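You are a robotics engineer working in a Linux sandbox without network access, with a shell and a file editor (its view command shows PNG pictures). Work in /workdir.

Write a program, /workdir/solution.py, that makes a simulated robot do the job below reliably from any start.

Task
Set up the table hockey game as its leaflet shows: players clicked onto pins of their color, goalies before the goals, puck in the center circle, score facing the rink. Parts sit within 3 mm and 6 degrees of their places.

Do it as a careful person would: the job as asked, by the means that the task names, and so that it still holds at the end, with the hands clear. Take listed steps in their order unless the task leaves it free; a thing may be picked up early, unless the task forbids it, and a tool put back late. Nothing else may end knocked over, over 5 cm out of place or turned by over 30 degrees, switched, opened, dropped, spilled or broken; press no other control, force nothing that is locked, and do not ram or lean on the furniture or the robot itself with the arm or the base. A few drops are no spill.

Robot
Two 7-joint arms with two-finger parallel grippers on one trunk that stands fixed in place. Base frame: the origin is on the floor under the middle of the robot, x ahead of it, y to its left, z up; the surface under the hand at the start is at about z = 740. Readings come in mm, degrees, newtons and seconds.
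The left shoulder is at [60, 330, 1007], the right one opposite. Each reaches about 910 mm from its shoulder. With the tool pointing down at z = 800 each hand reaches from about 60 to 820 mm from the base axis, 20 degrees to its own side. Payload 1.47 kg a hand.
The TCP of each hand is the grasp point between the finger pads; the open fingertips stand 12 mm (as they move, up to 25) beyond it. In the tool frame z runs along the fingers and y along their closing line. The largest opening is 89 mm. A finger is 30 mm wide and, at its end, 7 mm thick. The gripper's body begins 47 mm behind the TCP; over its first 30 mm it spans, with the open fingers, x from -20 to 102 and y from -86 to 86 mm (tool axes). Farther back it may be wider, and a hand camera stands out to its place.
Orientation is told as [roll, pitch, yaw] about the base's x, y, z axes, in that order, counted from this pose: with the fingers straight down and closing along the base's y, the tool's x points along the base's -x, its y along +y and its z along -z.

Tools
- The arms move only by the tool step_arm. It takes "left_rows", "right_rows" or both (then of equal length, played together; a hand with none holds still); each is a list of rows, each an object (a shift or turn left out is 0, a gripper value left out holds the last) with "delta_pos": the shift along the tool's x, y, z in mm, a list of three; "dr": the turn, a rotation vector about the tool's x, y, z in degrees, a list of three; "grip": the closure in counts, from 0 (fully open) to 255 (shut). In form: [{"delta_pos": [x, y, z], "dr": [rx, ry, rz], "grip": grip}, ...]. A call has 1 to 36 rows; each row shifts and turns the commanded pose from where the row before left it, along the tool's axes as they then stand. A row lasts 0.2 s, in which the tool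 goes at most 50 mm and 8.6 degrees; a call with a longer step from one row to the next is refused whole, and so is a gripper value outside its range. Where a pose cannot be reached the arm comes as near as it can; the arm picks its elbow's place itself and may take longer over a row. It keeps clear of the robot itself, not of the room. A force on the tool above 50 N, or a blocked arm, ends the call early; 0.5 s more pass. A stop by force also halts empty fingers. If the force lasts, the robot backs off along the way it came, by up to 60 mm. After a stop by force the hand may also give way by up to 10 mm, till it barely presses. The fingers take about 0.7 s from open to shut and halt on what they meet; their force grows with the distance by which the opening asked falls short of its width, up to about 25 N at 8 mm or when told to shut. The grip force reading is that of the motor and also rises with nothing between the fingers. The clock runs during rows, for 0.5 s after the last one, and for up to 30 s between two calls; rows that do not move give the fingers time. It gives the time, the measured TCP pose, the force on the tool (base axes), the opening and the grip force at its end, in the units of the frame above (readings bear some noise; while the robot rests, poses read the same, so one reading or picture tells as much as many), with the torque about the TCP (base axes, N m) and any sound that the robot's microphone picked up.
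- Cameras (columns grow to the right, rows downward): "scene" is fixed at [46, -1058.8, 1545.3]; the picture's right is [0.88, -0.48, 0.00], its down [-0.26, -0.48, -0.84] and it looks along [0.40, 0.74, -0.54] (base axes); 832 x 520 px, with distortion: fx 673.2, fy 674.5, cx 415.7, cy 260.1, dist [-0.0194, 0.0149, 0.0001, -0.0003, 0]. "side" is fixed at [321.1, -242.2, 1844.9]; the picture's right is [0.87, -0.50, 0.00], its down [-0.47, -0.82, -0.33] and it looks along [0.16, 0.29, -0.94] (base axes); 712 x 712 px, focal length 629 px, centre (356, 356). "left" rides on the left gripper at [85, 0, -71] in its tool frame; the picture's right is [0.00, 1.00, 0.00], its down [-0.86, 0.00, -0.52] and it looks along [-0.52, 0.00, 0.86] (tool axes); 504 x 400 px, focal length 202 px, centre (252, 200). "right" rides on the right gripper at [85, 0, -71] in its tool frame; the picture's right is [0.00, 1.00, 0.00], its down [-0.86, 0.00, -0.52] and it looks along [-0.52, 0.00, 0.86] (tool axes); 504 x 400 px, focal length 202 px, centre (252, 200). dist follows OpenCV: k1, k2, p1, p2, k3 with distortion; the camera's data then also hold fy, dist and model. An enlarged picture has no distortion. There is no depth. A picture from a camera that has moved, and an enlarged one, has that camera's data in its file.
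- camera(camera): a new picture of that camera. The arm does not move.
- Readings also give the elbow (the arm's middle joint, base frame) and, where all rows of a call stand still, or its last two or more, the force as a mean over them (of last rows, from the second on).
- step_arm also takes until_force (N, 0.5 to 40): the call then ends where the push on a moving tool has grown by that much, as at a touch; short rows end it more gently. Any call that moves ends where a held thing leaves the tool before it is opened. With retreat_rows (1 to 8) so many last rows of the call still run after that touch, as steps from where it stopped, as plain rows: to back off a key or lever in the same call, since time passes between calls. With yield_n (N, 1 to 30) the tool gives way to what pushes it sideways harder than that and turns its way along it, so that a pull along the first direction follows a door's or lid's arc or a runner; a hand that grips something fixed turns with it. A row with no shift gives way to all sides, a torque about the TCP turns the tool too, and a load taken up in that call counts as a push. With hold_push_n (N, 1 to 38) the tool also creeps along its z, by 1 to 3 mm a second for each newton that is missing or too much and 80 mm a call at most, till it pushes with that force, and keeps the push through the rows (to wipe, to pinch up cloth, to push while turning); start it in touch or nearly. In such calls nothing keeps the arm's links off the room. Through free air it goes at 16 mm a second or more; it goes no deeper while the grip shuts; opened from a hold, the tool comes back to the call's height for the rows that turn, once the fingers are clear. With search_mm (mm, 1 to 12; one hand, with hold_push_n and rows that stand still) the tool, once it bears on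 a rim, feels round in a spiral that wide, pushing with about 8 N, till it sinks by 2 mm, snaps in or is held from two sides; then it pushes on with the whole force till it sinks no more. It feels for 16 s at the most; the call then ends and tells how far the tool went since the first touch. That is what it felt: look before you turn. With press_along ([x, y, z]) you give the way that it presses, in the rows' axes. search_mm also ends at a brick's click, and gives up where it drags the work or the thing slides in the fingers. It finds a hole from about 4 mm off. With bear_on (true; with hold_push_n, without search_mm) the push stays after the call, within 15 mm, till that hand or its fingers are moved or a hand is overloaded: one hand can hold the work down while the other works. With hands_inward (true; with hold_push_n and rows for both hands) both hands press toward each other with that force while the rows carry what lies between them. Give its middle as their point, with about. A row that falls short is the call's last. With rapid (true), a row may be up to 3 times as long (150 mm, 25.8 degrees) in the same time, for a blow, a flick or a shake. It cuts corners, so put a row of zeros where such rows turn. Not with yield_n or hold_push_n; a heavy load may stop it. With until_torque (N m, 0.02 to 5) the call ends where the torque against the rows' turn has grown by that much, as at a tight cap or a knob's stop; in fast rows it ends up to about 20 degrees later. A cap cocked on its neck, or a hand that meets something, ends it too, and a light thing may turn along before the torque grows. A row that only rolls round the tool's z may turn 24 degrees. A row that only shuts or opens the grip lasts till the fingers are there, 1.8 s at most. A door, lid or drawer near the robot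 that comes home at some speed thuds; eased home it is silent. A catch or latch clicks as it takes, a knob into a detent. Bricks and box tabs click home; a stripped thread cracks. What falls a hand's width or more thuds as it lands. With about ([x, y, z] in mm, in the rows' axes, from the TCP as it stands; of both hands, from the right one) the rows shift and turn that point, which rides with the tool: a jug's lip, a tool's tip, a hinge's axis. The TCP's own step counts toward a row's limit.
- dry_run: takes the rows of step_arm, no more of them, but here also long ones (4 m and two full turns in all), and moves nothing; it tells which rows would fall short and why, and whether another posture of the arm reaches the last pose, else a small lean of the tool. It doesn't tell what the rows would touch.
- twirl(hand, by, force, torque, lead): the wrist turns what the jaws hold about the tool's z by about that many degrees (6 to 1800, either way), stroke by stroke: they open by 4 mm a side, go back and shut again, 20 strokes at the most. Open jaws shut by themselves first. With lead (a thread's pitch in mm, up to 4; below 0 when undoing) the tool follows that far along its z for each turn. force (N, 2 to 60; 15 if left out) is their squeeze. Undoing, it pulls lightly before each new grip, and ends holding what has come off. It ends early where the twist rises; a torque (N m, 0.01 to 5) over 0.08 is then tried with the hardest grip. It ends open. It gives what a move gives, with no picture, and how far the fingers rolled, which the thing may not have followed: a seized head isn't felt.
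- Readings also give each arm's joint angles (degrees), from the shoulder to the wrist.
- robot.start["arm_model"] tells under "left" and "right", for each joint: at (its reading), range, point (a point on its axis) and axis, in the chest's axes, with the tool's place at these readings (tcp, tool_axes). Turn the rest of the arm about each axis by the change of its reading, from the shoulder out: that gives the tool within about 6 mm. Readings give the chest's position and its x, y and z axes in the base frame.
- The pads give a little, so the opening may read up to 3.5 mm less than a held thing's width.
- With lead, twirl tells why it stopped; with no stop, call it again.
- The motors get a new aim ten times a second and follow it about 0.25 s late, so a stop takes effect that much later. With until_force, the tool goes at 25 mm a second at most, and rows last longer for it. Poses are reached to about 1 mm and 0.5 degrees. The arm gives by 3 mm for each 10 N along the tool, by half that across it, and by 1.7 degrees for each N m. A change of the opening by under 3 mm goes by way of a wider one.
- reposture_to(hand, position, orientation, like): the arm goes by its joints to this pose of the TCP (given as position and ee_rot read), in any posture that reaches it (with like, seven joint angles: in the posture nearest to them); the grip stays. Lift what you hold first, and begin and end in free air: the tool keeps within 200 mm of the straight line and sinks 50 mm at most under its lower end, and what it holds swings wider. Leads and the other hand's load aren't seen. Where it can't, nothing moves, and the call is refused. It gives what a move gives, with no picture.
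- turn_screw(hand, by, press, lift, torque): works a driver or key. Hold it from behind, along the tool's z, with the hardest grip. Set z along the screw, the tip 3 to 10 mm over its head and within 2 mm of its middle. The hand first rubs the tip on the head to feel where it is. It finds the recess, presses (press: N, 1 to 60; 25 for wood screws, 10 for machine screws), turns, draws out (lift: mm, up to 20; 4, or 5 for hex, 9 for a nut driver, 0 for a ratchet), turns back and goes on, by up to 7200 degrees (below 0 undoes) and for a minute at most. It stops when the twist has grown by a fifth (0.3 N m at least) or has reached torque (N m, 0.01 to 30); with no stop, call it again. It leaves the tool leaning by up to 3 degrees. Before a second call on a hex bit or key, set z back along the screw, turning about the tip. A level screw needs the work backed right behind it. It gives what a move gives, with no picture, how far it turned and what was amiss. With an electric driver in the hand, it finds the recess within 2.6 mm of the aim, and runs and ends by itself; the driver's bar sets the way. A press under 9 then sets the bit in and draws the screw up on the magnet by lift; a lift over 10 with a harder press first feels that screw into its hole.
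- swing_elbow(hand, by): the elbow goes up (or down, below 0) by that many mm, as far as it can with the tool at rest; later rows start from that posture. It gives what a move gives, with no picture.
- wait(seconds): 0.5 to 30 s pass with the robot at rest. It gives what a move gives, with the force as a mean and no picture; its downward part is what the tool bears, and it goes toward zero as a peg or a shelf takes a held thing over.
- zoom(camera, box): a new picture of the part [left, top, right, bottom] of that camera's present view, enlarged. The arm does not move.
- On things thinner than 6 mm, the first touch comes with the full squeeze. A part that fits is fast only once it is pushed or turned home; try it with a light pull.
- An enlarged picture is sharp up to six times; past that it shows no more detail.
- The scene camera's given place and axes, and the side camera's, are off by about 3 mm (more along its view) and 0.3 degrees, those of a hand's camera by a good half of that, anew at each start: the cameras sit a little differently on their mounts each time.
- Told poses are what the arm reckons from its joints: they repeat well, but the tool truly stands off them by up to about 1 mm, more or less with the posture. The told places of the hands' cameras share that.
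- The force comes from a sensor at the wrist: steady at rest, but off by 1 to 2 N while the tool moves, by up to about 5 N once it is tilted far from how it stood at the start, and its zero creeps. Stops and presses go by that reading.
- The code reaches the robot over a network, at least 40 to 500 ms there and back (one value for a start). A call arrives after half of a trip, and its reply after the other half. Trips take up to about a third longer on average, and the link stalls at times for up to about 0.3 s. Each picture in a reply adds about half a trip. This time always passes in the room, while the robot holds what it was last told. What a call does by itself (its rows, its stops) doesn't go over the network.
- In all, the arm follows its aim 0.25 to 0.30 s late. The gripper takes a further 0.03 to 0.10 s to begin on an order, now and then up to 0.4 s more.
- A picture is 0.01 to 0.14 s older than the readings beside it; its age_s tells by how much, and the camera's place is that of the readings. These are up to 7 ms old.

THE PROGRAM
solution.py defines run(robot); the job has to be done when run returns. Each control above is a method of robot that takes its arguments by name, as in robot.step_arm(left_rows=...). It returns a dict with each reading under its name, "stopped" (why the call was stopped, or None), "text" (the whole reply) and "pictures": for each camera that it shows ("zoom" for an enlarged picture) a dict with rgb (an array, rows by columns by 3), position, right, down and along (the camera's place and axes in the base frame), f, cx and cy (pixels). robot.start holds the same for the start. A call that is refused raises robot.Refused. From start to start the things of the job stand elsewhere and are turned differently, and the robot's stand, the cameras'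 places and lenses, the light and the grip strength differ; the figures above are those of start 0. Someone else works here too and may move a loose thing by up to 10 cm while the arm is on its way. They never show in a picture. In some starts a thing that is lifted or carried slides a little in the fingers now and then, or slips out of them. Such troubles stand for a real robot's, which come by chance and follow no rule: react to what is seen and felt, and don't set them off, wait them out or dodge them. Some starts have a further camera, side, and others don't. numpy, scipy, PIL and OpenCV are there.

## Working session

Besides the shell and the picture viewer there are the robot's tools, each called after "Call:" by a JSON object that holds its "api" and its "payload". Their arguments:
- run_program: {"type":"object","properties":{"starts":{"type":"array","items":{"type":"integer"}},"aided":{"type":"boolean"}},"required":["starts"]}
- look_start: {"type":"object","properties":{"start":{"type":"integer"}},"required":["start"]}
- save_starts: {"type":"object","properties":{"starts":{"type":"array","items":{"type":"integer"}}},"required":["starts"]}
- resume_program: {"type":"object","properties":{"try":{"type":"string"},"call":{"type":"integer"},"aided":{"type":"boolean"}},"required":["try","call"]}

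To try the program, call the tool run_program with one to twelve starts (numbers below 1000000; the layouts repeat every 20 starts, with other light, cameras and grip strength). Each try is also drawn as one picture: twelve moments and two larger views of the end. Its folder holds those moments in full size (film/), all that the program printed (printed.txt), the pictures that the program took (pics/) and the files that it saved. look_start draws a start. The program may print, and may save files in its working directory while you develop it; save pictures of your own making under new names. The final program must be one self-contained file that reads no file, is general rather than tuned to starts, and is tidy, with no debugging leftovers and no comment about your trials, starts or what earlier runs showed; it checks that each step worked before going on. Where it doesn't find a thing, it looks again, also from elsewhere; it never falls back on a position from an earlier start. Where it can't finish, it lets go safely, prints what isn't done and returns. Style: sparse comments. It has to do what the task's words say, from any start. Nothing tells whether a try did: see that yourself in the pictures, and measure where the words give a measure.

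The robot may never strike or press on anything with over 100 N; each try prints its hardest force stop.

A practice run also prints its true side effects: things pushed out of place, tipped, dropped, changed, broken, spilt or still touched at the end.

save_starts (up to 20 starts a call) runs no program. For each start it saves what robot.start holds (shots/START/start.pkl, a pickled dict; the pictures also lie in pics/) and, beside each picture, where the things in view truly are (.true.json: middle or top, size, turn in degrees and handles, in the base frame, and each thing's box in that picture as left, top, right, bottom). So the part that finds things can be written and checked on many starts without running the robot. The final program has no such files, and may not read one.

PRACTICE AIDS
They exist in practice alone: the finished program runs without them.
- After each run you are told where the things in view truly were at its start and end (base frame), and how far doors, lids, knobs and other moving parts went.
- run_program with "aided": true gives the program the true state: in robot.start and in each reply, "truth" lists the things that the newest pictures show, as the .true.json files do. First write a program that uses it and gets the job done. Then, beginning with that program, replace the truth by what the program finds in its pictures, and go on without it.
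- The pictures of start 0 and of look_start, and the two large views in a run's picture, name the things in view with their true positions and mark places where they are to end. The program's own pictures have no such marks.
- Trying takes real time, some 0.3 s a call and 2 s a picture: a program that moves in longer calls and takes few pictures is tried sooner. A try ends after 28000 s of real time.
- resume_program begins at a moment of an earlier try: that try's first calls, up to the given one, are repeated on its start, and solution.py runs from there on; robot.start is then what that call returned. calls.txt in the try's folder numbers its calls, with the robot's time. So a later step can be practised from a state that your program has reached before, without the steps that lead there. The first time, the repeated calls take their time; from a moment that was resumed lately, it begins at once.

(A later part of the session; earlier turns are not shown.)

```bash
cd /workdir; cat src/70_job.py
```

```text
# ---------------------------------------------------------------- the job

# x and y from the rink's centre and the tool's yaw, for the left hand; the right one's are mirrored
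CALIBRATION = [(-30, 70, 260, 90), (-40, 60, 140, 260), (-20, 40, 120, 180), (-40, 70, 140, 90)]
SURVEY = [(-90, 40, 90), (90, 100, 90), (-90, 190, 90), (120, 250, 90), (-90, 340, 90), (120, 400, 90),
          (60, 500, 90), (150, 400, 260), (-70, 400, 260)]
EMPTY = 2.5  # shut fingers that are closer than this hold nothing
ELBOWS = 23.8  # the opening at which both elbows of a figure lie flat on the pads, and so set it square
SAG = 20  # room kept under a carried part, which may slide down in the fingers
HOVER = SAG + 6
STIR = [X, Y - X, -X - Y, X - Y, X + Y, -X]

# for parts that go into a hole: a spot on its rim, the forces for touching that and for going in, the offsets to try
Hole = namedtuple('Hole', 'beside touch push tries')
HOLES = {SCREEN: Hole((0, 5, 0), 7, 2.5, [(x, y) for y, x in product((0, 1.2, -1.2), (0, -1.1, 1.1, -2.2, 2.2))]),
         POST: Hole((12, 0, 0), 3, 9, sorted(product(1.8 * np.arange(-2, 3), repeat=2), key=norm)[:13])}
# how far a part may lie off its pose in the fingers: across, along the closing line, down, and the turns about these
PLAY = {SCREEN: (2, 0.2, 0.1, 0.1, 0.1, 0.2), POST: (1, 0.3, 0.4, 0.3, 0.5, 0),
        **dict.fromkeys(FIGURES, (2, 1.5, 0.4, 2, 3, 8)), **dict.fromkeys(FALLEN, (0,) * 6)}


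class Setback(Exception):
    """Something did not go as planned; the things about a point have to be looked at anew."""

    def __init__(self, why, point):
        super().__init__(why)
        self.point = point


def calibrate(rink, views, camera):
    """Fits the rink's pose together with the camera's mount; the white ice gives the colour cast."""
    def misses(x):
        camera.mount = x[6:]
        for view in views:
            view.align()
        T = nudged(rink, x[:6])
        return np.concatenate([((v.project(apply(T, p)) - uv) * n).sum(1) for v, (p, uv, n, _) in seen])
    ice = apply(rink, grid(np.arange(-170, 171, 10), np.arange(-85, 86, 10), [FLOOR]).reshape(-1, 3))
    camera.tint = np.median(np.concatenate([sample(np.dstack(v.chroma()), v.project(ice[v.sees(ice)]))
                                            for v in views]), 0)
    x, prior = np.zeros(12), np.r_[9, 9, 0.3, 0.01, 0.01, 2, 1.5, 1.5, 4, 0.2, 0.2, 0.2]
    for reach in (7, 4, 2, 1.2, 1):
        seen = [(v, e) for v in views if (e := v.edges(RINK.model, nudged(rink, x[:6]), reach))]
        x = solve(misses, 0.2 * np.concatenate([e[3] for _, e in seen]), x, prior, 0.6 * reach)
        misses(x)
    return nudged(rink, x[:6])


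class Job:
    def __init__(self, robot):
        self.arms = [Arm(robot, side) for side in ('right', 'left')]
        self.scene = None
        self.steps = []

    # ------------------------------------------------------------ getting about

    def travel(self, arm, goal, opening=None):
        if arm is not self.arms[0]:
            self.park()
            self.arms.reverse()
        solids = hand_solids(max(opening or 0, arm.opening))
        if arm.load:
            cloud = arm.load.kind.cloud
            solids += moved(box('none', cloud.min(0) - Z * SAG, cloud.max(0)), arm.held)
        return arm.move(*Room(self.scene, arm.load).route(arm, goal, Model(solids, 50)), opening=opening)

    def park(self):
        arm = self.arms[0]
        self.travel(arm, arm.home)
        if abs(arm.joints[2]) > 15:
            arm.repose(arm.home)

    def rise(self, arm, by, speed=120, **options):
        """Goes straight up as far as the reach allows, and then inward."""
        return arm.move(arm.at_height(arm.aim, arm.aim[2, 3] + min(by, 45)), arm.at_height(arm.aim, arm.aim[2, 3] + by),
                        speed=speed, **options)

    # ------------------------------------------------------------ looking

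    def find_rink(self):
        arm, views = self.arms[0], []
        for x, y in ((450, -200), (450, 0), (350, 150), (600, -400)):
            arm.move(tool_pose((x, y, HIGH), -90))
            views.append(arm.zoom((0, 0, 504, 400)))
            for guess in seek(RINK.model, RINK.stand, views, (500, 0), 350, 360, 5)[:1] if len(views) > 1 else ():
                score, rink = recognise((RINK,), guess, views)
                if score > RINK.mark:
                    return rink.pose

    def overview(self, arm, x, y, yaw):
        arm.move(arm.at_height(arm.aim, HIGH), arm.at_height(tool_pose((x, y, HIGH), yaw), HIGH))
        return [arm.zoom((0, 0, 252, 200)), arm.zoom((252, 0, 504, 200))]

    def survey(self, arm, shift=0):
        x0, y0 = self.scene.rink.pose[:2, 3]
        self.travel(arm, arm.at_height(tool_pose((x0, y0, HIGH), 90 * arm.sign), HIGH), 89)
        return [view for x, y, yaw in SURVEY
                for view in self.overview(arm, x0 + x + shift, y0 + (y - shift) * arm.sign, yaw * arm.sign)]

    def begin(self):
        for arm in self.arms:
            arm.move(arm.at_height(arm.aim, 1080), tool_pose((300, 400 * arm.sign, 1080), 90 * arm.sign), opening=89)
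            arm.repose(arm.home)
        rink = self.find_rink()
        if rink is None:
            return False
        self.scene, views = Scene(rink), []
        for arm in list(self.arms):
            close = []
            for x, y, z, yaw in CALIBRATION:
                pose = tool_pose(rink[:3, 3] + (x, y * arm.sign, z), yaw * arm.sign)
                self.travel(arm, arm.at_height(pose, pose[2, 3]))
                close.append(arm.look([arm.pose[:3, 3] + 30 * arm.pose[:3, 0] - Z * (z - FLOOR)], most=1.4))
            rink = self.scene.rink.pose = calibrate(rink, close, arm.camera)
            views += self.survey(arm)
        self.scene.find(views, rink[:3, 3], 510)
        self.steps = leaflet_steps(rink)
        return True

    def look_about(self, point):
        """Brings the things about a point up to date."""
        arm = min(self.arms, key=lambda a: norm(a.shoulder - point) - 150 * (a is self.arms[0]))
        x, y = np.clip(point[0], FRONT + 100, 900), point[1]
        self.travel(arm, arm.at_height(tool_pose((x, y, HIGH), 90 * arm.sign), HIGH), 89)
        views = [view for dx, dy, yaw in ((-70, 10, 90), (70, 70, 90), (0, -40, 260))
                 for view in self.overview(arm, x + dx, y + dy * arm.sign, yaw * arm.sign)]
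        self.follow_rink(views)
        self.scene.refresh(views, point, 160)

    def follow_rink(self, views):
        """Finds out whether the rink has been pushed aside."""
        old = self.scene.rink.pose
        _, guess = match(RINK.model, [old @ upright(0, 0, 0, yaw) for yaw in (0, -3, 3)], views, 28, 4)
        near, far = (fit(RINK.model, T, views, (4, 4, 0.1, 0, 0, 2), (6, 3, 1)) for T in (old, guess))
        pose, share = far if far[1] > near[1] + 0.05 else near
        if share > 0.15 and norm(offset(pose, old)) > 4:
            self.shift_rink(pose)

    def shift_rink(self, pose):
        change = pose @ inv(self.scene.rink.pose)
        for item in [self.scene.rink, *(thing for thing in self.scene.things if thing.place), *sum(self.steps, [])]:
            item.pose = change @ item.pose

    def search(self, shift):
        self.scene.refresh([view for arm in list(self.arms) for view in self.survey(arm, shift)],
                           self.scene.rink.pose[:3, 3], 560)

    def confirm(self, move):
        """Looks at the part from close by; tells whether the plan still holds."""
        arm, thing = move.arm, move.thing
        tool = thing.pose @ move.grip.entry
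        if arm.drift() > 30:
            self.park()
        if not self.travel(arm, arm.at_height(tool, tool[2, 3] + 70), move.openings[0]):
            raise Setback(f'the arm did not get to the {thing.kind.name}', thing.middle())
        view = arm.look(thing.cloud(), 15)
        turns = (0,) if thing.kind is BOARD else None  # the score does not show from above
        score, seen = recognise((thing.kind,), thing.pose, [view], self.scene.blockers(thing), turns)
        if score < 0.65 * thing.kind.mark:
            self.scene.things.remove(thing)
            raise Setback(f'the {thing.kind.name} is not where it was', thing.middle())
        change, thing.pose = offset(seen.pose, thing.pose), seen.pose
        return norm(change[:3]) < 3 and norm(change[3:]) < 8

    def measure_load(self, arm, view):
        """The pose of the part in the hand, and the share of its outline that shows there."""
        kind, pose = arm.load.kind, view.tool @ arm.held
        pivot = tool_pose(view.tool[:3, 3], heading(view.tool[:3, 1]) - 90)
        prior = PLAY.get(kind, (2, 0.3, 0.4, 0.3, 3, 0.5 * bool(kind.turns)))
        if kind in FIGURES and abs(arm.opening - ELBOWS) < 1:
            askew = wrap(2 * (heading(view.tool[:3, 1]) - heading(pose[:3, 0]))) / 2
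            pose, prior = pose @ upright(0, 0, 0, askew), (*prior[:5], 0.1)
        others = self.scene.blockers(Thing(kind, pose), arm.load)
        return fit(kind.model, pose, [view], prior, others=others, pivot=pivot)

    def measure_rink(self, view, point, part):
        """How the rink about a point is displaced in a view; half of that is taken as its true shift."""
        old = self.scene.rink.pose
        others = [(t.kind.model, t.pose) for t in self.scene.things + [part] if t.place or t is part]
        seen, _ = fit(RINK.model, old, [view], (2, 2, 0.4, 0, 0, 0.2), (3.5, 1.5, 0.8), others, frame(point))
        self.shift_rink(nudged(old, offset(seen, old) * (0.5, 0.5, 0, 0, 0, 0.5)))
        return seen @ inv(old)

    # ------------------------------------------------------------ handling

    def take(self, move):
        arm, thing, grip = move.arm, move.thing, move.grip
        tool = thing.pose @ grip.entry
        arm.move(shifted(tool, 45 * unit(Z - tool[2, 1] * tool[:3, 1])), speed=120, opening=move.openings[0])
        if arm.move(tool, speed=25, until_force=4):
            arm.grip(0)
            if arm.opening > EMPTY and (-7.5 < arm.opening - grip.width < 5 or thing.kind in FALLEN):
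                squared = arm.opening < (grip.width + grip.span) / 2
                arm.load, arm.held, thing.place = thing, inv(grip.pose if squared else grip.entry), None
                return self.check_hold(arm, self.rise(arm, 45, 60))
            arm.grip(move.openings[0])
        self.rise(arm, 70)
        raise Setback(f'the {thing.kind.name} could not be gripped', thing.middle())

    def check_hold(self, arm, moved):
        """Passes on whether a move with a part went through, unless the part is gone."""
        if not moved:
            arm.grip(0)
        if arm.opening < EMPTY:
            thing, arm.load = arm.load, None
            self.scene.things.remove(thing)
            raise Setback(f'the {thing.kind.name} slipped out', arm.pose[:3, 3])
        return moved

    def seat(self, arm, place, tool):
        """Lowers the part till it sits; tells whether it does."""
        def push(force, aside=0):
            height = arm.press(tool[2, 3] - 16, force, aside=aside)
            return 0 if arm.clicked else height - tool[2, 3]
        arm.clicked, rim = False, place.depth
        arm.move(shifted(tool, Z * (rim + HOVER)), speed=40)
        unloaded = arm.force
        short = push(12 if rim else 3)
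        if short > rim + 2.5:
            arm.note_slide(short - rim)
            return False
        if not rim:
            return short > -8
        if short > rim - 2.5:
            short = push(12)
        if short > rim - 2.5:
            arm.play([{}] * 4, hold_push_n=15, search_mm=4, press_along=(-arm.aim[2, :3]).tolist())
            short = arm.pose[2, 3] - tool[2, 3]
        if place.kind not in FIGURES:
            return -8 < (push(18) if 2.5 < short < rim - 2.5 else short) < rim - 2.5
        if not arm.clicked and short < rim - 2.5:
            push(18, np.clip(0.2 * (arm.force - unloaded), -1.5, 1.5) * (1, 1, 0))
        if not arm.clicked and short < rim - 2.5:
            stir = [{'delta_pos': (0.8 * np.array(step) @ arm.aim[:3, :3]).tolist()} for step in STIR]
            arm.play(stir, hold_push_n=14, press_along=(-arm.aim[2, :3]).tolist())
        return arm.clicked

    def level(self, arm, place, target):
        """Presses the part on to the rim beside its hole, which tells its height and sets a screen level."""
        hole, over = HOLES[place.kind], shifted(target, Z * place.depth)
        tool = shifted(over, place.pose[:3, :3] @ hole.beside) @ inv(arm.held)
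        arm.move(shifted(tool, Z * HOVER), speed=40)
        arm.note_slide(arm.press(tool[2, 3] - 16, hole.touch, 12) - tool[2, 3])
        return arm.move(shifted(arm.aim, Z * 8), shifted(over, Z * 16) @ inv(arm.held), speed=60)

    def slot_in(self, arm, place, tool):
        """Feels for the hole with single touches, as dragging the part would turn it in the fingers."""
        hole, bottom, rim = HOLES[place.kind], tool[2, 3], tool[2, 3] + place.depth
        for spot in hole.tries:
            arm.move(shifted(tool, place.pose[:3, :2] @ spot + Z * (place.depth + 4)), speed=20, until_force=3)
            last, height = rim, arm.press(bottom - 6, hole.push, 2 * hole.push)
            while bottom + 2 < height < last - 3:
                last, height = height, arm.press(bottom - 6, 1.2 * hole.push, 5)
            if height < bottom + 2:
                return height > bottom - 5
            if height > rim + 2.5:
                break
            arm.move(shifted(arm.aim, Z * (rim + 4 - height)), speed=20)
        return False

    def put(self, move):
        """Brings the part to a place and lets go of it there; tells whether it could."""
        arm, thing, place, kind = move.arm, move.thing, move.place, move.thing.kind
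        target, turned = move.target, inv(place.pose) @ move.target
        for _ in range(4):
            if not self.check_hold(arm, self.travel(arm, shifted(target, Z * (place.depth + HOVER)) @ inv(arm.held))):
                break
            if kind in HOLES:
                self.check_hold(arm, self.level(arm, place, target))
            view = arm.look(np.r_[apply(arm.pose @ arm.held, kind.cloud), [target[:3, 3]]], 25, 2.2)
            pose, share = self.measure_load(arm, view)
            if place.final:
                if share < 0.15:
                    break
                target = place.pose @ turned
                target = self.measure_rink(view, target[:3, 3], Thing(kind, pose)) @ target
            lower = self.slot_in if kind in HOLES else self.seat
            if self.check_hold(arm, lower(arm, place, target @ inv(pose) @ view.tool)):
                arm.grip(move.openings[1])
                arm.load, thing.pose = None, place.pose @ turned
                self.rise(arm, 70)
                return True
            arm.move(shifted(arm.aim, Z * (place.depth + 10)), speed=60)
        arm.failures.append(target @ inv(arm.held))
        return False

    def verify(self, move):
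        """Looks whether the part stands where it was put."""
        arm, thing, kind = move.arm, move.thing, move.thing.kind
        if kind in FALLEN:
            self.scene.things.remove(thing)
            return self.look_about(thing.middle())
        view = arm.look(thing.cloud(), 20)
        pose, share = fit(kind.model, thing.pose, [view], (3, 3, 0.3, 0.3, 0.3, 6 * bool(kind.turns)),
                          others=self.scene.blockers(thing))
        if share < 0.25:
            raise Setback(f'the {kind.name} does not stand where it was put', thing.middle())
        if move.place.final and (arm.clicked or kind not in FIGURES):
            if thing.stands_at(inv(self.measure_rink(view, pose[:3, 3], thing)) @ pose):
                thing.place = move.place
                return
        thing.pose = pose

    def let_go(self, arm):
        """Lowers the part on to whatever is under it and leaves it there."""
        arm.press(TABLE, 3)
        arm.grip(arm.opening + 10)
        self.scene.things.remove(arm.load)
        arm.load = None
        self.rise(arm, 70)

    def carry_out(self, move):
        arm = move.arm
        self.take(move)
        for way in chain([move], Planner(self.scene, self.arms, 1, move.thing).ways_out(arm)):
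            if self.put(way):
                self.verify(way)
                if way is move:
                    return
                raise Setback(f'the {move.thing.kind.name} did not go into its place', move.target[:3, 3])
        self.let_go(arm)
        raise Setback(f'the {move.thing.kind.name} had to be left', arm.pose[:3, 3])

    # ------------------------------------------------------------ the steps

    def open_places(self, step):
        return [place for place in step if all(thing.place is not place for thing in self.scene.things)]

    def work_on(self, step):
        """Fills the places of one step of the leaflet; tells whether that worked."""
        searches = [-40, 40]
        for _ in range(10 + 3 * len(step)):
            places = self.open_places(step)
            if not places:
                return True
            things = [thing for thing in self.scene.all(*{place.kind for place in places}) if not thing.place]
            lost = searches and self.scene.lacking(*(place.kind for place in places))
            move = next_move(self.scene, self.arms, things, places) if things and not lost else NO_MOVE
            for thing in self.scene.all(*FALLEN):
                move = move if move.arm else righting_move(self.scene, self.arms, thing)
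            if move.arm:
                self.attempt(move)
            elif searches:
                self.search(searches.pop())
            else:
                break
        return False

    def attempt(self, move):
        try:
            if self.confirm(move):
                self.carry_out(move)
        except Setback as setback:
            print(f'Looking again: {setback}.')
            move.arm.failures.append(move.thing.pose @ move.grip.entry)
            self.look_about(setback.point)

    def finish(self):
        """Goes through the steps till a last look over the rink finds all in place."""
        for _ in range(3):
            if not all(map(self.work_on, self.steps)):
                return
            for end in (self.arms[0].sign, self.arms[1].sign):
                self.look_about(apply(self.scene.rink.pose, (-90 * end, 20, 0)))
            if not any(map(self.open_places, self.steps)):
                return


def run(robot):
    job = Job(robot)
    if not job.begin():
        print('Not done: the rink was not found.')
        return
    job.finish()
    job.park()
    left = [place.kind.name for step in job.steps for place in job.open_places(step)]
    print('Not done: ' + ', '.join(left) if left else 'The game is set up.')
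```

```bash
cd /workdir; cat src/10_geom.py src/20_solids.py src/25_models.py
```

```text
"""Sets up the table hockey game in the order of its leaflet.

Parts are found in the hand cameras' pictures by fitting the outlines of small solid models.
Lengths are in mm, angles in degrees, poses are 4x4 matrices in the base frame.
"""
import math
import re
from collections import namedtuple
from functools import cache, lru_cache, partial
from itertools import chain, islice, product

import cv2
import numpy as np
from scipy import ndimage
from scipy.optimize import linear_sum_assignment
from scipy.spatial import Delaunay, cKDTree
from scipy.spatial.transform import Rotation

TABLE = 740.0
X, Y, Z = np.eye(3)
inv = np.linalg.inv
norm = np.linalg.norm


# ---------------------------------------------------------------- geometry

def unit(v):
    return v / (norm(v, axis=-1, keepdims=True) + 1e-12)


def wrap(angle):
    return (angle + 180) % 360 - 180


def turn(vector):
    return Rotation.from_rotvec(vector, degrees=True).as_matrix()


def turn_of(R):
    return Rotation.from_matrix(R).as_rotvec(degrees=True)


def frame(position=(0, 0, 0), R=np.eye(3)):
    T = np.eye(4)
    T[:3, :3], T[:3, 3] = R, position
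    return T


def upright(x, y, z, yaw=0.0):
    return frame((x, y, z), turn(Z * yaw))


def shifted(T, shift):
    return frame(T[:3, 3] + shift, T[:3, :3])


def nudged(T, step):
    """Shifts a pose by step[:3] and turns it about its own origin by step[3:]."""
    return frame(T[:3, 3] + step[:3], turn(step[3:]) @ T[:3, :3])


def offset(A, B):
    return np.r_[A[:3, 3] - B[:3, 3], turn_of(A[:3, :3] @ B[:3, :3].T)]


def apply(T, points):
    return np.asarray(points, float) @ T[:3, :3].T + T[:3, 3]


def heading(v):
    return math.degrees(math.atan2(v[1], v[0]))


def lean(T):
    return math.degrees(math.acos(np.clip(T[2, 2], -1, 1)))


def grid(*axes):
    return np.stack(np.meshgrid(*axes, indexing='ij'), -1)


# ---------------------------------------------------------------- solid models

BALL, ROD, BOX = range(3)


def ball(paint, centre, radii):
    return [(BALL, paint, np.array(centre, float), np.diag(np.ones(3) * radii))]


def box(paint, low, high):
    low, high = np.array(low, float), np.array(high, float)
    return [(BOX, paint, (low + high) / 2, np.diag(abs(high - low) / 2))]


def rod(paint, a, b, radii, shape=ROD):
    a, b = np.array(a, float), np.array(b, float)
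    along = unit(b - a)
    u = unit(np.cross(Y if abs(along[1]) < 0.9 else Z, along))
    ru, rv = np.ones(2) * radii
    return [(shape, paint, (a + b) / 2, np.c_[u * ru, np.cross(along, u) * rv, (b - a) / 2])]


def disc(paint, x, y, low, high, radius):
    return rod(paint, (x, y, low), (x, y, high), radius)


def limb(paint, joints, radius):
    return sum([ball(paint, p, radius) for p in joints]
               + [rod(paint, a, b, radius) for a, b in zip(joints, joints[1:])], [])


def moved(solids, T):
    return [(shape, paint, apply(T, centre), T[:3, :3] @ axes) for shape, paint, centre, axes in solids]


class Model:
    """A body made of stretched unit balls, rods and boxes, each with its paint."""

    def __init__(self, solids, step=1.5):
        self.shape, self.paint, self.centre, self.axes = map(np.array, zip(*solids))
        self.to_unit = inv(self.axes)
        seeds = []
        for i, (shape, size) in enumerate(zip(self.shape, norm(self.axes, axis=1))):
            def spread(length):
                n = int(np.clip(length / step, 2, 48))
                return (np.arange(n) + 0.5) / n * 2 - 1
            ring = np.pi * spread(2 * np.pi * size[0])
            if shape == BALL:
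                seeds += [(i, 1, math.cos(a), math.sin(a), 0, 0, 0, 0) for a in ring]
            elif shape == ROD:
                for end in (-1, 1) if size[2] > 0.2 else (1,):
                    seeds += [(i, 0, math.cos(a), math.sin(a), end, -math.sin(a), math.cos(a), 0) for a in ring]
                    seeds += [(i, 2, end, 0, h, 0, 0, 1) for h in spread(2 * size[2]) if size[2] > 0.2]
            else:
                for k, a, b in product(range(3), (-1, 1), (-1, 1)):
                    seeds += [(i, 0, *np.roll((h, a, b), k), *np.roll(X, k)) for h in spread(2 * size[k])
                              if size[k] > 0.6]
        seeds = np.array(seeds)
        self.owner, self.sort = seeds[:, :2].T.astype(int)
        self.seed, self.tangent = seeds[:, 2:5], seeds[:, 5:]

    def cast(self, eye, rays):
        """Distance to the first solid along each ray, and its index (-1 for none)."""
        depth = np.full((len(self.shape), len(rays)), np.inf, np.float32)
        origins = np.einsum('kij,kj->ki', self.to_unit, eye - self.centre)[..., None]
        with np.errstate(all='ignore'):
            for shape in set(self.shape):
                k = self.shape == shape
                o, d = origins[k], self.to_unit[k] @ rays.T
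                n = (3, 2, 0)[shape]
                near, far = 0.0, np.inf
                if n:
                    a, b = (d[:, :n] ** 2).sum(1), (d[:, :n] * o[:, :n]).sum(1)
                    root = np.sqrt(b * b - a * ((o[:, :n] ** 2).sum(1) - 1))
                    near, far = (-b - root) / a, (-b + root) / a
                for j in range(n, 3):
                    mid, half = -o[:, j] / d[:, j], 1 / abs(d[:, j])
                    near, far = np.maximum(near, mid - half), np.minimum(far, mid + half)
                depth[k] = np.where((near < far) & (near > 0), near, np.inf)
        first = depth.min(0)
        return first, np.where(np.isfinite(first), depth.argmin(0), -1)

    def outline(self, eye):
        """Points where one paint ends as seen from the eye: point, outward normal, paint, paint beyond."""
        i, point, tangent = self.owner, self.seed.copy(), self.tangent.copy()
        e = np.einsum('kij,kj->ki', self.to_unit, eye - self.centre)[i]
        k = self.sort == 1
        far = np.maximum(norm(e[k], axis=1, keepdims=True), 1.001)
        u = unit(np.cross(e[k], (0.31, 0.95, 0.04)))
        v = np.cross(unit(e[k]), u)
        c, s = point[k, :1], point[k, 1:2]
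        point[k] = e[k] / far ** 2 + np.sqrt(1 - far ** -2) * (c * u + s * v)
        tangent[k] = c * v - s * u
        k = self.sort == 2
        a = np.arctan2(e[k, 1], e[k, 0]) + point[k, 0] * np.arccos(1 / np.maximum(norm(e[k, :2], axis=1), 1))
        point[k, 0], point[k, 1] = np.cos(a), np.sin(a)
        point = self.centre[i] + np.einsum('nij,nj->ni', self.axes[i], point)
        normal = unit(np.cross(np.einsum('nij,nj->ni', self.axes[i], tangent), point - eye))
        depth, hit = self.cast(eye, unit(np.r_[point - 0.25 * normal, point + 0.25 * normal] - eye))
        depth, hit = depth.reshape(2, -1), hit.reshape(2, -1)
        flip = hit[0] != i
        own, other = np.where(flip, hit[::-1], hit)
        paint = np.r_[self.paint, ['']]
        keep = (own == i) & (paint[other] != paint[i]) & \
               (np.where(flip, depth[0], depth[1]) > norm(point - eye, axis=1) - 1.5)
        normal[flip] *= -1
        return point[keep], normal[keep], paint[i[keep]]

    def cloud(self, step):
        """Points on the surface, about a step apart."""
        clouds = []
        for shape, centre, axes in zip(self.shape, self.centre, self.axes):
            u = grid(*[np.linspace(-1, 1, 2 + int(2 * s / step)) for s in norm(axes, axis=0)]).reshape(-1, 3)
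            u = u[abs(u).max(1) == 1]
            n = (3, 2, 1)[shape]
            u[:, :n] /= np.maximum(norm(u[:, :n], axis=1, keepdims=True), 1)
            clouds.append(centre + u @ axes.T)
        return np.concatenate(clouds)

    def lowest(self, pose):
        return (apply(pose, self.centre)[:, 2] - abs(pose[2, :3] @ self.axes).sum(1)).min()

    def distance(self, points):
        """How far each point is from the boxes round the solids; below 0 inside."""
        size = norm(self.axes, axis=1)[..., None]
        out = (abs(self.to_unit @ (points.T - self.centre[..., None])) - 1) * size
        return (norm(np.maximum(out, 0), axis=1) + np.minimum(out.max(1), 0)).min(0)


FLOOR, BOARDS = 16.0, 40.0
PINS = [(126, 0), (92, 58), (92, -58), (43, 0), (-34, 74), (-34, -74)]  # orange; purple is mirrored
TEAMS = {'purple': -1, 'orange': 1}
GOAL_LINE, SLOT, HOLE = 155, 201.4, (40, 116)


def rink_solids():
    solids = []
    for team, s in TEAMS.items():
        solids += box('wood', (-210, s * 107, 0), (210, s * 125, BOARDS))
        solids += box('wood', (s * 192, -125, 0), (s * 210, 125, BOARDS))
        solids += box('blue', (s * 64 - 0.65, -107, FLOOR), (s * 64 + 0.65, 107, FLOOR + 0.05))
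        solids += box('red', (-0.75, s * 25, FLOOR), (0.75, s * 107, FLOOR + 0.05))
        solids += box('red', (s * GOAL_LINE - 0.3, -95, FLOOR), (s * GOAL_LINE + 0.3, 95, FLOOR + 0.05))
        solids += box('black', (s * SLOT - 2.1, -55.2, BOARDS), (s * SLOT + 2.1, 55.2, BOARDS + 0.05))
        solids += disc('black', s * HOLE[0], HOLE[1], BOARDS, BOARDS + 0.05, 5.2)
        for x, y in PINS:
            solids += disc(team, s * x, y, FLOOR, FLOOR + 0.05, 8.9) + disc('none', s * x, y, FLOOR, FLOOR + 8, 1.5)
        for t in (-1, 1):
            solids += disc('none', s * GOAL_LINE, t * 30, FLOOR, FLOOR + 8, 1.5)
            solids += rod('none', (s * 162, t * 115, 20), (s * 200, t * 77, 20), (19.9, 8), BOX)
    return solids + box('none', (-192, -107, 0), (192, 107, FLOOR)) + disc('blue', 0, 0, FLOOR, FLOOR + 0.05, 3.8)


def figure_solids(team, goalie):
    trim = 'white' if team == 'orange' else 'green'
    solids = (disc(team, 0, 0, 0, 11.6, 10.6) + ball(team, (0, 0, 40.7), (8.7, 6.9, 9.9))
              + ball('wood', (0, -0.8, 54.9), 6.2) + ball(team, (0, 0.1, 58.6), (7.1, 7.1, 5))
              + ball('white', (0, -6.9, 53), 2.65) + disc(trim, 0, 0, 33.5, 33.8, (8.25, 6.5))
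              + limb(team, [(8.45, 0.4, 45.6), (10.5, -2, 38.2), (3.1, -7.7, 33.2)], 3)
              + limb(team, [(-8.45, 0.4, 45.6), (-10.5, -2, 38.2), (-2.9, -7.8, 39.2)], 3)
              + rod('wood', (-3.8, -8.8, 41.2), (8.2, -14.6, 3.3), (0.85, 1.15), BOX)
              + rod('wood', (8.2, -14.6, 3.3), (16.3, -15.6, 2.8), (0.5, 1.3), BOX))
    for s, ankle in ((1, (5.9, 3.3, 12.5)), (-1, (-6.1, -2.8, 13))):
        solids += ball('wood', (s * 6.1, 0.2, 62.6), (2.25, 1.5, 2.5))
        if goalie:
            solids += ball('white', (s * 12.4, -5.8, 35.6), (4.2, 3.5, 5))
            solids += box('white', (s * 1.1, -6, 12.5), (s * 9.5, 4, 31))
        else:
            solids += limb('black', [(s * 4.35, 1.6, 31.3), (s * 4.85, -1.75, 23.9)], 3.7)
            solids += limb(trim, [(s * 4.85, -1.75, 23.9), ankle], 2.55)
    return solids


def goal_solids():
    half = [(0, 30, 5), (0, 30, 31), (0, 28.65, 34.15), (0, 25.5, 35.5)]
    solids = limb('red', half + [(x, -y, z) for x, y, z in half[::-1]], 2.7) + box('red', (-29, -31.5, 0), (-26, 31.5, 3))
    for y in (-30, 30):
        solids += disc('red', 0, y, 0, 11, 4.7) + box('red', (-29, y - 1.5, 0), (0, y + 1.5, 3))
    for y in (-30, -10, 10, 30):
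        solids += rod('none', (-3, y, 35), (-16, y, 31), 0.2) + rod('none', (-16, y, 31), (-28, y, 3), 0.2)
    return solids


def board_solids():
    return box('slate', (-60, -11, 0), (60, 11, 46)) + sum(
        (rod('yellow', (x, -11, 17.6), (x, -11.1, 17.6), (8.9, 12.1)) for x in (-29, 29)), [])


def screen_solids():
    return box('blue', (-55, -3, 60), (55, 3, 66)) + box('steel', (-54, -2, 0), (54, 2, 60))


def post_solids():
    return disc('steel', 0, 0, 0, 99.7, 5) + disc('white', 0, 0, 99.7, 100, 5)


def finger_tip(opening):
    """How far the fingertips stand beyond the TCP."""
    return math.sqrt(55 ** 2 - (opening / 2 - 8.9) ** 2) - 30


def hand_solids(opening):
    y, tip = opening / 2, finger_tip(opening)
    solids = (box('none', (-22, -53, -50), (22, 53, -90)) + box('none', (-38, -53, -90), (38, 53, -150))
              + box('none', (-57, -30, -85), (0, 30, -125)) + box('none', (-52, -52, -150), (52, 52, -300))
              + box('none', (75, -13, -72), (111, 13, -103)) + box('none', (30, -13, -95), (90, 13, -130)))
    for s in (-1, 1):
        solids += box('none', (-15.5, s * y, tip), (15.5, s * (y + 7), tip - 50))
        solids += box('none', (-11, s * y, tip - 10), (11, s * (y + 14), tip - 50))
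        solids += rod('none', (0, s * (y + 12), tip - 44), (0, s * (0.7 * y + 45), tip - 77), (17, 9), BOX)
        solids += box('none', (-12, s * 40, tip - 72), (12, s * (0.7 * y + 53), tip - 95))
    return solids
```

```bash
cd /workdir; cat src/30_view.py src/40_arm.py
```

```text
# ---------------------------------------------------------------- pictures

# hue, its tolerance, and the saturation range, in the plane of log(R/G) and log(B/G)
PAINTS = {'orange': (-50, 20, 0.8, 9), 'wood': (-57, 18, 0.3, 0.95), 'purple': (50, 26, 0.33, 9),
          'red': (-3, 18, 0.5, 9), 'blue': (128, 26, 0.3, 9), 'green': (-103, 16, 0.55, 9),
          'yellow': (-88, 14, 0.45, 9)}
GREYS = {'white': 2.6, 'steel': 2.6, 'black': -2.6, 'slate': -5.2}  # the contrast of a doubled brightness
REVERSED = {'steel': 1, 'slate': 0.5}  # how much an edge counts that steps the other way
LENS = frame((85, 0, -71.35), np.c_[(0, 1, 0), (-0.8558, 0, -0.5173), (-0.5173, 0, 0.8558)])


def ramp(value, low, high):
    return np.clip((value - low) / (high - low), 0, 1)


def sample(image, uv):
    """Bilinear values of an image at any array of pixel places."""
    flat = np.zeros((-(-uv[..., 0].size // 512) * 512 or 512, 2), np.float32)
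    flat[:uv[..., 0].size] = uv.reshape(-1, 2)
    out = cv2.remap(image, flat.reshape(-1, 512, 2), None, cv2.INTER_LINEAR, borderMode=cv2.BORDER_REPLICATE)
    return out.reshape(len(flat), -1)[:uv[..., 0].size].reshape(uv.shape[:-1] + image.shape[2:])


class Camera:
    """What has been learnt about a hand camera: the error of its mount, and its colour cast."""

    def __init__(self):
        self.mount = np.zeros(6)
        self.tint = np.zeros(2)


class View:
    def __init__(self, picture, camera, tool, hand):
        self.rgb = picture['rgb']
        self.told = frame(picture['position'], np.c_[picture['right'], picture['down'], picture['along']])
        self.f, self.middle = picture['f'], np.array([picture['cx'], picture['cy']]) - 0.5
        self.camera, self.tool, self.hand = camera, tool, hand
        self.clear = None
        self.align()

    def align(self):
        self.pose = self.told @ nudged(np.eye(4), self.camera.mount)
        self.eye = self.pose[:3, 3]

    def project(self, points):
        local = (points - self.eye) @ self.pose[:3, :3]
        return self.middle + self.f * local[..., :2] / np.maximum(local[..., 2:], 1e-3)

    def rays(self, uv):
        return unit(np.concatenate([(uv - self.middle) / self.f, np.ones_like(uv[..., :1])], -1) @ self.pose[:3, :3].T)

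    def inside(self, uv, border=2):
        return ((uv > border) & (uv < np.array(self.rgb.shape[1::-1]) - 1 - border)).all(-1)

    def sees(self, points):
        """Whether points lie in the picture and clear of the hand."""
        uv = self.project(points)
        if self.clear is None:
            rays = self.rays(grid(np.arange(4, 504, 8.0), np.arange(4, 400, 8.0)).reshape(-1, 2))
            hit = self.hand.cast(apply(inv(self.tool), self.eye), rays @ self.tool[:3, :3])[1]
            self.clear = cv2.erode(np.float32(hit < 0).reshape(63, 50).T, None)
        return self.inside(uv) & (sample(self.clear, (uv - 4) / 8) > 0.5)

    def unhidden(self, points, others):
        """Whether points lie in the picture with neither the hand nor the other bodies before them."""
        keep = self.inside(self.project(points))
        for body, pose in [*others, (self.hand, self.tool)]:
            eye, local = apply(inv(pose), self.eye), apply(inv(pose), points[keep])
            keep[keep] = body.cast(eye, unit(local - eye))[0] > norm(local - eye, axis=1) - 1
        return keep

    def chroma(self):
        r, g, b = np.log(cv2.GaussianBlur(np.float32(self.rgb), (0, 0), 0.8) + 3).transpose(2, 0, 1)
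        return r - g - np.float32(self.camera.tint[0]), b - g - np.float32(self.camera.tint[1])

    @lru_cache(45)
    def map(self, paint):
        """An image that is higher by about 1 on that paint than beside it."""
        if paint in GREYS:
            grey = np.float32((np.minimum if paint == 'white' else np.maximum).reduce(cv2.split(self.rgb)))
            return np.log2(cv2.GaussianBlur(grey, (0, 0), 0.6) + 4) * GREYS[paint]
        hue, spread, low, high = PAINTS[paint]
        strength, angle = cv2.cartToPolar(*self.chroma(), angleInDegrees=True)
        found = np.exp(-0.5 * np.square(np.square(wrap(angle - hue) / spread)))
        return found * ramp(strength, 0.65 * low, 1.2 * low) * ramp(-strength, -1.2 * high, -0.85 * high)

    def contrast(self, paints, inner, outer):
        """How well each pair of pixel places shows its paint ending between them (-1 to 1)."""
        result = np.zeros(inner.shape[:-1], np.float32)
        for paint in set(paints):
            k = paints == paint
            step = sample(self.map(paint), inner[k]) - sample(self.map(paint), outer[k])
            result[k] = np.clip(np.maximum(step, -step * REVERSED.get(paint, -1)), -1, 1)
        return result

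    def outline(self, model, pose, others=()):
        """The model's visible outline: points in its own frame, pixel places, normals, pixels per mm, paints."""
        point, normal, paint = model.outline(apply(inv(pose), self.eye))
        world = apply(pose, point)
        uv = self.project(world)
        keep = paint != 'none'
        keep[keep] = self.unhidden(world[keep], others)
        across = self.project(apply(pose, point[keep] + normal[keep])) - uv[keep]
        # the picture is not square to off-axis rays, so the normal is taken from the projected tangent
        along = self.project(world[keep] + np.cross(normal[keep] @ pose[:3, :3].T, unit(world[keep] - self.eye))) - uv[keep]
        normal = unit(along[:, ::-1] * (1, -1))
        scale = (normal * across).sum(1, keepdims=True)
        return point[keep], uv[keep], normal * np.sign(scale), abs(scale[:, 0]), paint[keep]

    def edges(self, model, pose, reach, others=()):
        """Seeks the true edge within reach mm of each outline point."""
        point, uv, normal, scale, paint = self.outline(model, pose, others)
        if not len(point):
            return None
        span = np.maximum(reach * scale, 2.0)[:, None]
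        steps = np.linspace(-1, 1, 25) * span

        def at(shift):
            return uv[:, None] + (steps + shift)[..., None] * normal[:, None]
        side = np.clip(0.45 * scale, 1.2, 3.0)[:, None]
        slope = norm(np.subtract(*sample(np.float32(self.rgb), np.array([at(0.8), at(-0.8)]))), axis=-1)
        fits = np.maximum(self.contrast(paint, at(-side), at(side)), 0) * self.inside(at(0))
        merit = fits * slope * np.exp(-0.9 * (steps / span) ** 2)
        rows, best = np.arange(len(point)), merit.argmax(1)
        near = np.clip(best[:, None] + (-1, 0, 1), 0, 24)
        bump = (fits * slope)[rows[:, None], near] ** 2 + 1e-9
        found = (steps[rows[:, None], near] * bump).sum(1) / bump.sum(1)
        weight = fits[rows, best] * ramp(slope[rows, best], 1.5, 6) * (best > 0) * (best < 24)
        return point, uv + found[:, None] * normal, normal / scale[:, None], weight


def solve(misses, weights, start, prior, tolerance):
    """Robust least squares about zero with prior deviations; misses(x) is in mm."""
    x = start.copy()
    for _ in range(3):
        r = misses(x)
        J = np.stack([(misses(x + 0.01 * e) - r) / 0.01 for e in np.eye(len(x))], 1)
        w = weights / (1 + (r / tolerance) ** 2) ** 2
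        x -= np.linalg.solve(J.T @ (J * w[:, None]) + np.diag(prior ** -2.0), J.T @ (w * r) + x / prior ** 2)
    return x


def fit(model, pose, views, prior, reaches=(3, 1.5, 0.8), others=(), pivot=None):
    """Fits a pose to the edges in the views. The prior's six deviations are in the pivot's frame.

    Returns the pose and the share of the outline that was found in place.
    """
    pivot = frame(pose[:3, 3]) if pivot is None else pivot
    rest, prior = inv(pivot) @ pose, np.array(prior, float) + 1e-3
    x = np.zeros(6)

    def placed(x):
        return pivot @ nudged(np.eye(4), x) @ rest

    def misses(x):
        T = placed(x)
        return np.concatenate([((v.project(apply(T, p)) - uv) * n).sum(1) for v, (p, uv, n, _) in seen])
    for reach in reaches:
        seen = [(v, e) for v in views if (e := v.edges(model, placed(x), reach, others))]
        if not seen:
            return pose, 0.0
        weights = np.concatenate([e[3] for _, e in seen])
        x = solve(misses, weights * 600 * len(seen) / max(len(weights), 60), x, prior, 0.6 * reach)
    return placed(x), float(np.mean(weights * (abs(misses(x)) < max(0.7, 0.6 * reaches[-1]))))


def match(model, poses, views, radius=0, step=1, others=()):
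    """The best of some poses, each tried at level shifts up to radius. Returns its score and the pose."""
    ticks = np.arange(-radius, radius + 0.01, step)
    shifts = grid(ticks, ticks, [0.0]).reshape(-1, 3)
    best = -1.0, poses[0]
    for pose in poses:
        total, count = np.zeros(len(shifts)), 0
        for view in views:
            point, _, normal, scale, paint = view.outline(model, pose, others)
            if len(point):
                uv = view.project(apply(pose, point)[:, None] + shifts)
                out = (normal * np.maximum(max(0.7 * step, 1) * scale, 1.2)[:, None])[:, None]
                total += view.contrast(paint, uv - out, uv + out).sum(0)
                count += len(point)
        score = total / max(count, 0.06 * len(model.owner))
        if score.max() > best[0]:
            best = float(score.max()), shifted(pose, shifts[score.argmax()])
    return best


def agreement(model, pose, views, others=()):
    """How well the views show the outline (up to 1), and the sum of the evidence for it."""
    sums = np.zeros((2, 2))
    for view in views:
        _, uv, normal, scale, paint = view.outline(model, pose, others)
        out = normal * np.maximum(scale, 1.2)[:, None]
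        weights = np.sqrt(balance(normal)) * [paint == paint, paint == model.paint[0]]
        sums += [weights @ view.contrast(paint, uv - out, uv + out), weights.sum(1)]
    whole, main = sums[0] / np.maximum(sums[1], (6, 2))
    return min(whole, 1.5 * main), sums[0, 0] - 0.25 * sums[1, 0]


def balance(normals):
    """Weights that let the short sides of an outline count like the long ones."""
    return 1 / ((normals[:, :2] @ normals[:, :2].T > 0.8).sum(1) + 1)


def edge_plan(views, cells, paint, top, bottom):
    """For each cell of a level grid and each of twelve headings: how well the views show a wall of
    that paint facing that way, and whether they look there. From behind its top shows, else its foot."""
    def facing(x, y):
        return np.cos(headings) * np.float32(x) + np.sin(headings) * np.float32(y)
    headings = np.radians(np.arange(0, 360, 30, np.float32))[:, None, None]
    total, weight = sums = np.zeros((2, 12) + cells.shape[:2], np.float32)
    for view in views:
        rough = view.inside(view.project(cells[::8, ::8] + Z * bottom), -40)
        if not rough.any():
            continue
        part = tuple(slice(max(8 * k.min() - 8, 0), 8 * k.max() + 8) for k in np.nonzero(rough))
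        behind = facing(*(cells[part] - view.eye).transpose(2, 0, 1)[:2]) > 0
        for height, side in ((top, behind), (bottom, ~behind)):
            spots = cells[part] + Z * height
            fall = facing(*np.gradient(-2 * sample(view.map(paint), view.project(spots))))
            trust = side * np.float32(view.sees(spots) * unit(spots - view.eye)[..., 2] ** 4)
            total[:, part[0], part[1]] += trust * fall.clip(-1, 1, out=fall)
            weight[:, part[0], part[1]] += trust
    sums /= weight + 0.03
    return sums


def seek(model, rest, views, centre, radius, turns, cell):
    """Sweeps a model's outline over a square of the table; rest is its pose at x = y = yaw = 0.

    Returns the poses of the local peaks, best first.
    """
    point, normal, paint = model.outline(apply(inv(rest), Z * 9000))
    normal = normal @ rest[:3, :3].T
    shares = np.cumsum(balance(normal) * (paint != 'none'))
    probes = np.searchsorted(shares, (np.arange(72) + 0.5) / 72 * shares[-1])
    point, normal, paint = apply(rest, point[probes]), normal[probes], paint[probes]
    below = apply(inv(rest), Z * -9000)
    depth, hit = model.cast(below, unit(apply(inv(rest), point - 0.3 * normal) - below))
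    foot = np.where((hit >= 0) & (model.paint[hit] == paint), depth - 9000, point[:, 2])
    rise = max(4 * cell, np.ptp(point[:, 2]) / 12)
    walls = list(zip(paint, *(rest[2, 3] + np.round((z - rest[2, 3]) / rise) * rise for z in (point[:, 2], foot))))
    size = norm(point[:, :2], axis=1).max()
    pad, half = int(size / cell) + 2, int(radius / cell)
    ticks = np.arange(-half - pad, half + pad + 1) * cell
    cells = grid(centre[0] + ticks, centre[1] + ticks, [0.0])[:, :, 0]
    yaws = np.linspace(0, turns, 1 + int(math.radians(turns) * size / cell / 2), endpoint=False)
    span = 2 * half + 1
    sums = np.zeros((len(yaws), 2, span, span), np.float32)
    for wall in sorted(set(walls)):
        plan = edge_plan(views, cells, *wall)
        for total, yaw in zip(sums, yaws):
            for k in (k for k in range(len(walls)) if walls[k] == wall):
                i, j = np.round(turn(Z * yaw) @ point[k] / cell)[:2].astype(int) + pad
                total += plan[:, round((heading(normal[k]) + yaw) / 30) % 12, i:i + span, j:j + span]
    for total, weight in sums:
        total /= 0.8 * weight + 0.2 * len(walls)
    best = sums[:, 0].max(0)
    peaks = np.argwhere((best == ndimage.maximum_filter(best, int(24 / cell) | 1)) & (best > 0.05))
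    return [upright(*cells[i + pad, j + pad], yaws[sums[:, 0, i, j].argmax()]) @ rest
            for i, j in sorted(peaks, key=lambda p: -best[tuple(p)])]
# ---------------------------------------------------------------- arms

DOWN = np.diag([-1.0, 1.0, -1.0])
SIDES = {'left': 1, 'right': -1}


def tool_pose(position, yaw, pitch=0.0):
    return frame(position, turn(Z * yaw) @ turn(Y * pitch) @ DOWN)


def swing_and_twist(T):
    axis = np.cross(Z, -T[:3, 2])
    swing = unit(axis) * math.degrees(math.atan2(norm(axis), -T[2, 2]))
    return swing, heading((turn(-swing) @ T[:3, :3] @ DOWN)[:, 0])


def cross(a, b):
    return np.array([a[1] * b[2] - a[2] * b[1], a[2] * b[0] - a[0] * b[2], a[0] * b[1] - a[1] * b[0]])


class Arm:
    def __init__(self, robot, side):
        self.robot, self.side, self.sign = robot, side, SIDES[side]
        self.shoulder = np.array([60, 330 * self.sign, 1007.0])
        self.camera = Camera()
        self.read(robot.start)
        self.aim, self.clicked, self.failures = self.pose, False, []
        self.load = self.held = None  # the part in the hand, and its pose in the tool's frame
        self.home = tool_pose((210, 590 * self.sign, 1080), -120 * self.sign)

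    def read(self, reply):
        def value(name):
            return reply[f'{self.side}_{name}']
        self.pose = frame(value('position'), Rotation.from_euler('xyz', value('ee_rot'), degrees=True).as_matrix() @ DOWN)
        self.joints, self.opening = np.array(value('joint angles')), value('grip_width')
        self.force = np.array(value('contact_force'))
        return reply

    def posture(self, T):
        """The joint angles with the elbow straight up, and the wrist's distance from the shoulder."""
        upper, fore = 297.67, 351.16
        z = T[:3, 2]
        flange = T[:3, 3] - self.shoulder - 246.8 * z
        out = flange * (1, 1, 0)
        out = unit(out - z * (out @ z))
        for _ in range(6):
            wrist = flange - 76 * out
            span, azimuth = math.hypot(*wrist), math.atan2(wrist[1], wrist[0])
            bend = math.acos(max(-1, min(1, (span ** 2 - upper ** 2 - fore ** 2) / (2 * upper * fore))))
            j2 = (math.atan2(math.hypot(*wrist[:2]), wrist[2]) - 0.1773
                  - math.atan2(fore * math.sin(bend), upper + fore * math.cos(bend)))
            j4 = bend + 0.3998
            level = np.array([math.cos(azimuth), math.sin(azimuth), 0])
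            forearm, across = level * math.sin(j2 + j4) + Z * math.cos(j2 + j4), cross(Z, level)
            hinge = unit(cross(forearm, z))
            hinge *= math.copysign(1, hinge @ across)
            out = unit(out + cross(z, hinge))
        j5 = math.atan2(cross(across, hinge) @ forearm, across @ hinge)
        j6 = math.atan2(cross(forearm, z) @ hinge, forearm @ z)
        j7 = math.atan2(cross(out, T[:3, 0]) @ z, out @ T[:3, 0])
        s = -self.sign
        return np.degrees([s * azimuth, j2, 0, j4, s * j5, j6, s * j7]), span

    def slack(self, T):
        """How far inside the arm's reach a pose lies; below 0 it is outside."""
        joints, span = self.posture(T)
        other = norm((apply(T, [(0, 0, 0), (0, 0, -250)]) - self.shoulder * (1, -1, 1))[:, :2], axis=1).min()
        return min(642 - span, span - 140, other - 270,
                   3 * min(65 - abs(joints[4]), joints[5] - 10, 165 - abs(joints[6])))

    def at_height(self, T, z):
        """The pose at another height, drawn toward the shoulder as far as the reach demands."""
        T = shifted(T, Z * (z - T[2, 3]))
        while self.posture(T)[1] > 640 and norm((self.shoulder - T[:3, 3])[:2]) > 100:
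            T = shifted(T, 4 * unit((self.shoulder - T[:3, 3]) * (1, 1, 0)))
        return T

    def bearing(self, T):
        return heading(T[:3, 3] - self.shoulder)

    def between(self, A, B, shares):
        """Poses on the straight way from A to B, turning the way round that the last joint allows."""
        (swing_a, twist_a), (swing_b, twist_b) = swing_and_twist(A), swing_and_twist(B)
        roll = self.bearing(B) - self.bearing(A) + self.sign * (self.posture(B)[0][6] - self.posture(A)[0][6])
        roll += wrap(twist_b - twist_a - roll)
        return [frame(A[:3, 3] + s * (B - A)[:3, 3], turn(swing_a + s * (swing_b - swing_a))
                      @ turn(Z * (twist_a + s * roll)) @ DOWN) for s in shares]

    def rows(self, poses, speed):
        rows, last = [], self.aim
        for pose in poses:
            probe = [last] + self.between(last, pose, np.arange(1, 9) / 8)
            need = 8 * max(max(norm(d[:3]) / speed, norm(d[3:]) / 42) for d in map(offset, probe, probe[1:]))
            count = math.ceil(need * 5 * 1.3 + 0.01)
            t = np.arange(1, count + 1) / count
            for T in self.between(last, pose, 0.4 * t + 0.6 * t * t * (3 - 2 * t)):
                step = inv(last) @ T
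                rows.append({'delta_pos': step[:3, 3].tolist(), 'dr': turn_of(step[:3, :3]).tolist()})
                last = T
        return rows

    def play(self, rows, **options):
        reply = self.read(self.robot.step_arm(**{f'{self.side}_rows': rows}, **options))
        for sound in re.findall(r'snap|click|pop', ' '.join(re.findall(r'heard:.*', reply['text']))):
            self.clicked = sound != 'pop'
        if reply['stopped'] or 'hold_push_n' in options or 'commanded pose' in reply['text']:
            self.aim = self.pose
        return not reply['stopped']

    def move(self, *poses, speed=240, opening=None, **options):
        """Goes through the poses; tells whether the last was reached."""
        for way in (poses, poses[-1:]):
            rows = self.rows(way, speed)
            if opening is not None:
                rows[0]['grip'] = self.counts(opening)
            if not all(self.play(rows[i:i + 36], **options) for i in range(0, len(rows), 36)):
                return False
            miss = offset(self.pose, way[-1]) * ('until_force' not in options)
            self.aim = nudged(way[-1], miss * (0.5 if norm(miss) < 2 else 1))
            if norm(miss) < 3:
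                return True
        return False

    def press(self, lowest, force, speed=18, aside=0):
        """Goes down, at most to that height, till the push has grown by the force; gives the height reached."""
        if self.move(shifted(self.aim, aside + Z * (lowest - self.aim[2, 3])), speed=speed, until_force=force):
            self.move(shifted(self.aim, Z * (self.pose - self.aim)[2, 3]), speed=40)
        return self.pose[2, 3]

    def note_slide(self, by):
        """The part has been felt to hang that much lower in the fingers."""
        self.held = inv(self.pose) @ shifted(self.pose @ self.held, -Z * by)

    @staticmethod
    def counts(opening):
        return int(np.interp(opening, [0, 8, 18.9, 36.7, 54.1, 72.1, 88.7], [255, 230, 200, 150, 100, 50, 0]))

    def grip(self, opening):
        self.play([{'grip': self.counts(opening)}])

    def drift(self):
        """How far the wrist's joints have wandered from where the plans expect them."""
        return abs(self.joints - self.posture(self.pose)[0])[[4, 6]].max()

    def repose(self, T):
        angles = Rotation.from_matrix(T[:3, :3] @ DOWN).as_euler('xyz', degrees=True)
        self.read(self.robot.reposture_to(hand=self.side, position=T[:3, 3].tolist(), orientation=angles.tolist(),
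                                          like=self.posture(T)[0].tolist()))
        self.aim = self.pose

    def zoom(self, corners):
        picture = self.robot.zoom(camera=self.side, box=[round(c) for c in corners])['pictures']['zoom']
        return View(picture, self.camera, self.pose, Model(hand_solids(self.opening), 50))

    def look(self, points, margin=0, most=3):
        """A picture enlarged about some points in the room, with a margin in mm."""
        size, local = np.array([504, 400]), apply(inv(self.pose @ LENS), points)
        depth = np.maximum(local[:, 2:], 20)
        low, high = [pick(size / 2 + 201.5 * (local[:, :2] + s * margin) / depth, 0) for s, pick in ((-1, np.min), (1, np.max))]
        half = size / 2 * np.clip(max((high - low) / size), 1 / most, 1)
        middle = np.clip((low + high) / 2, half, size - half)
        return self.zoom([*(middle - half), *(middle + half)])
```

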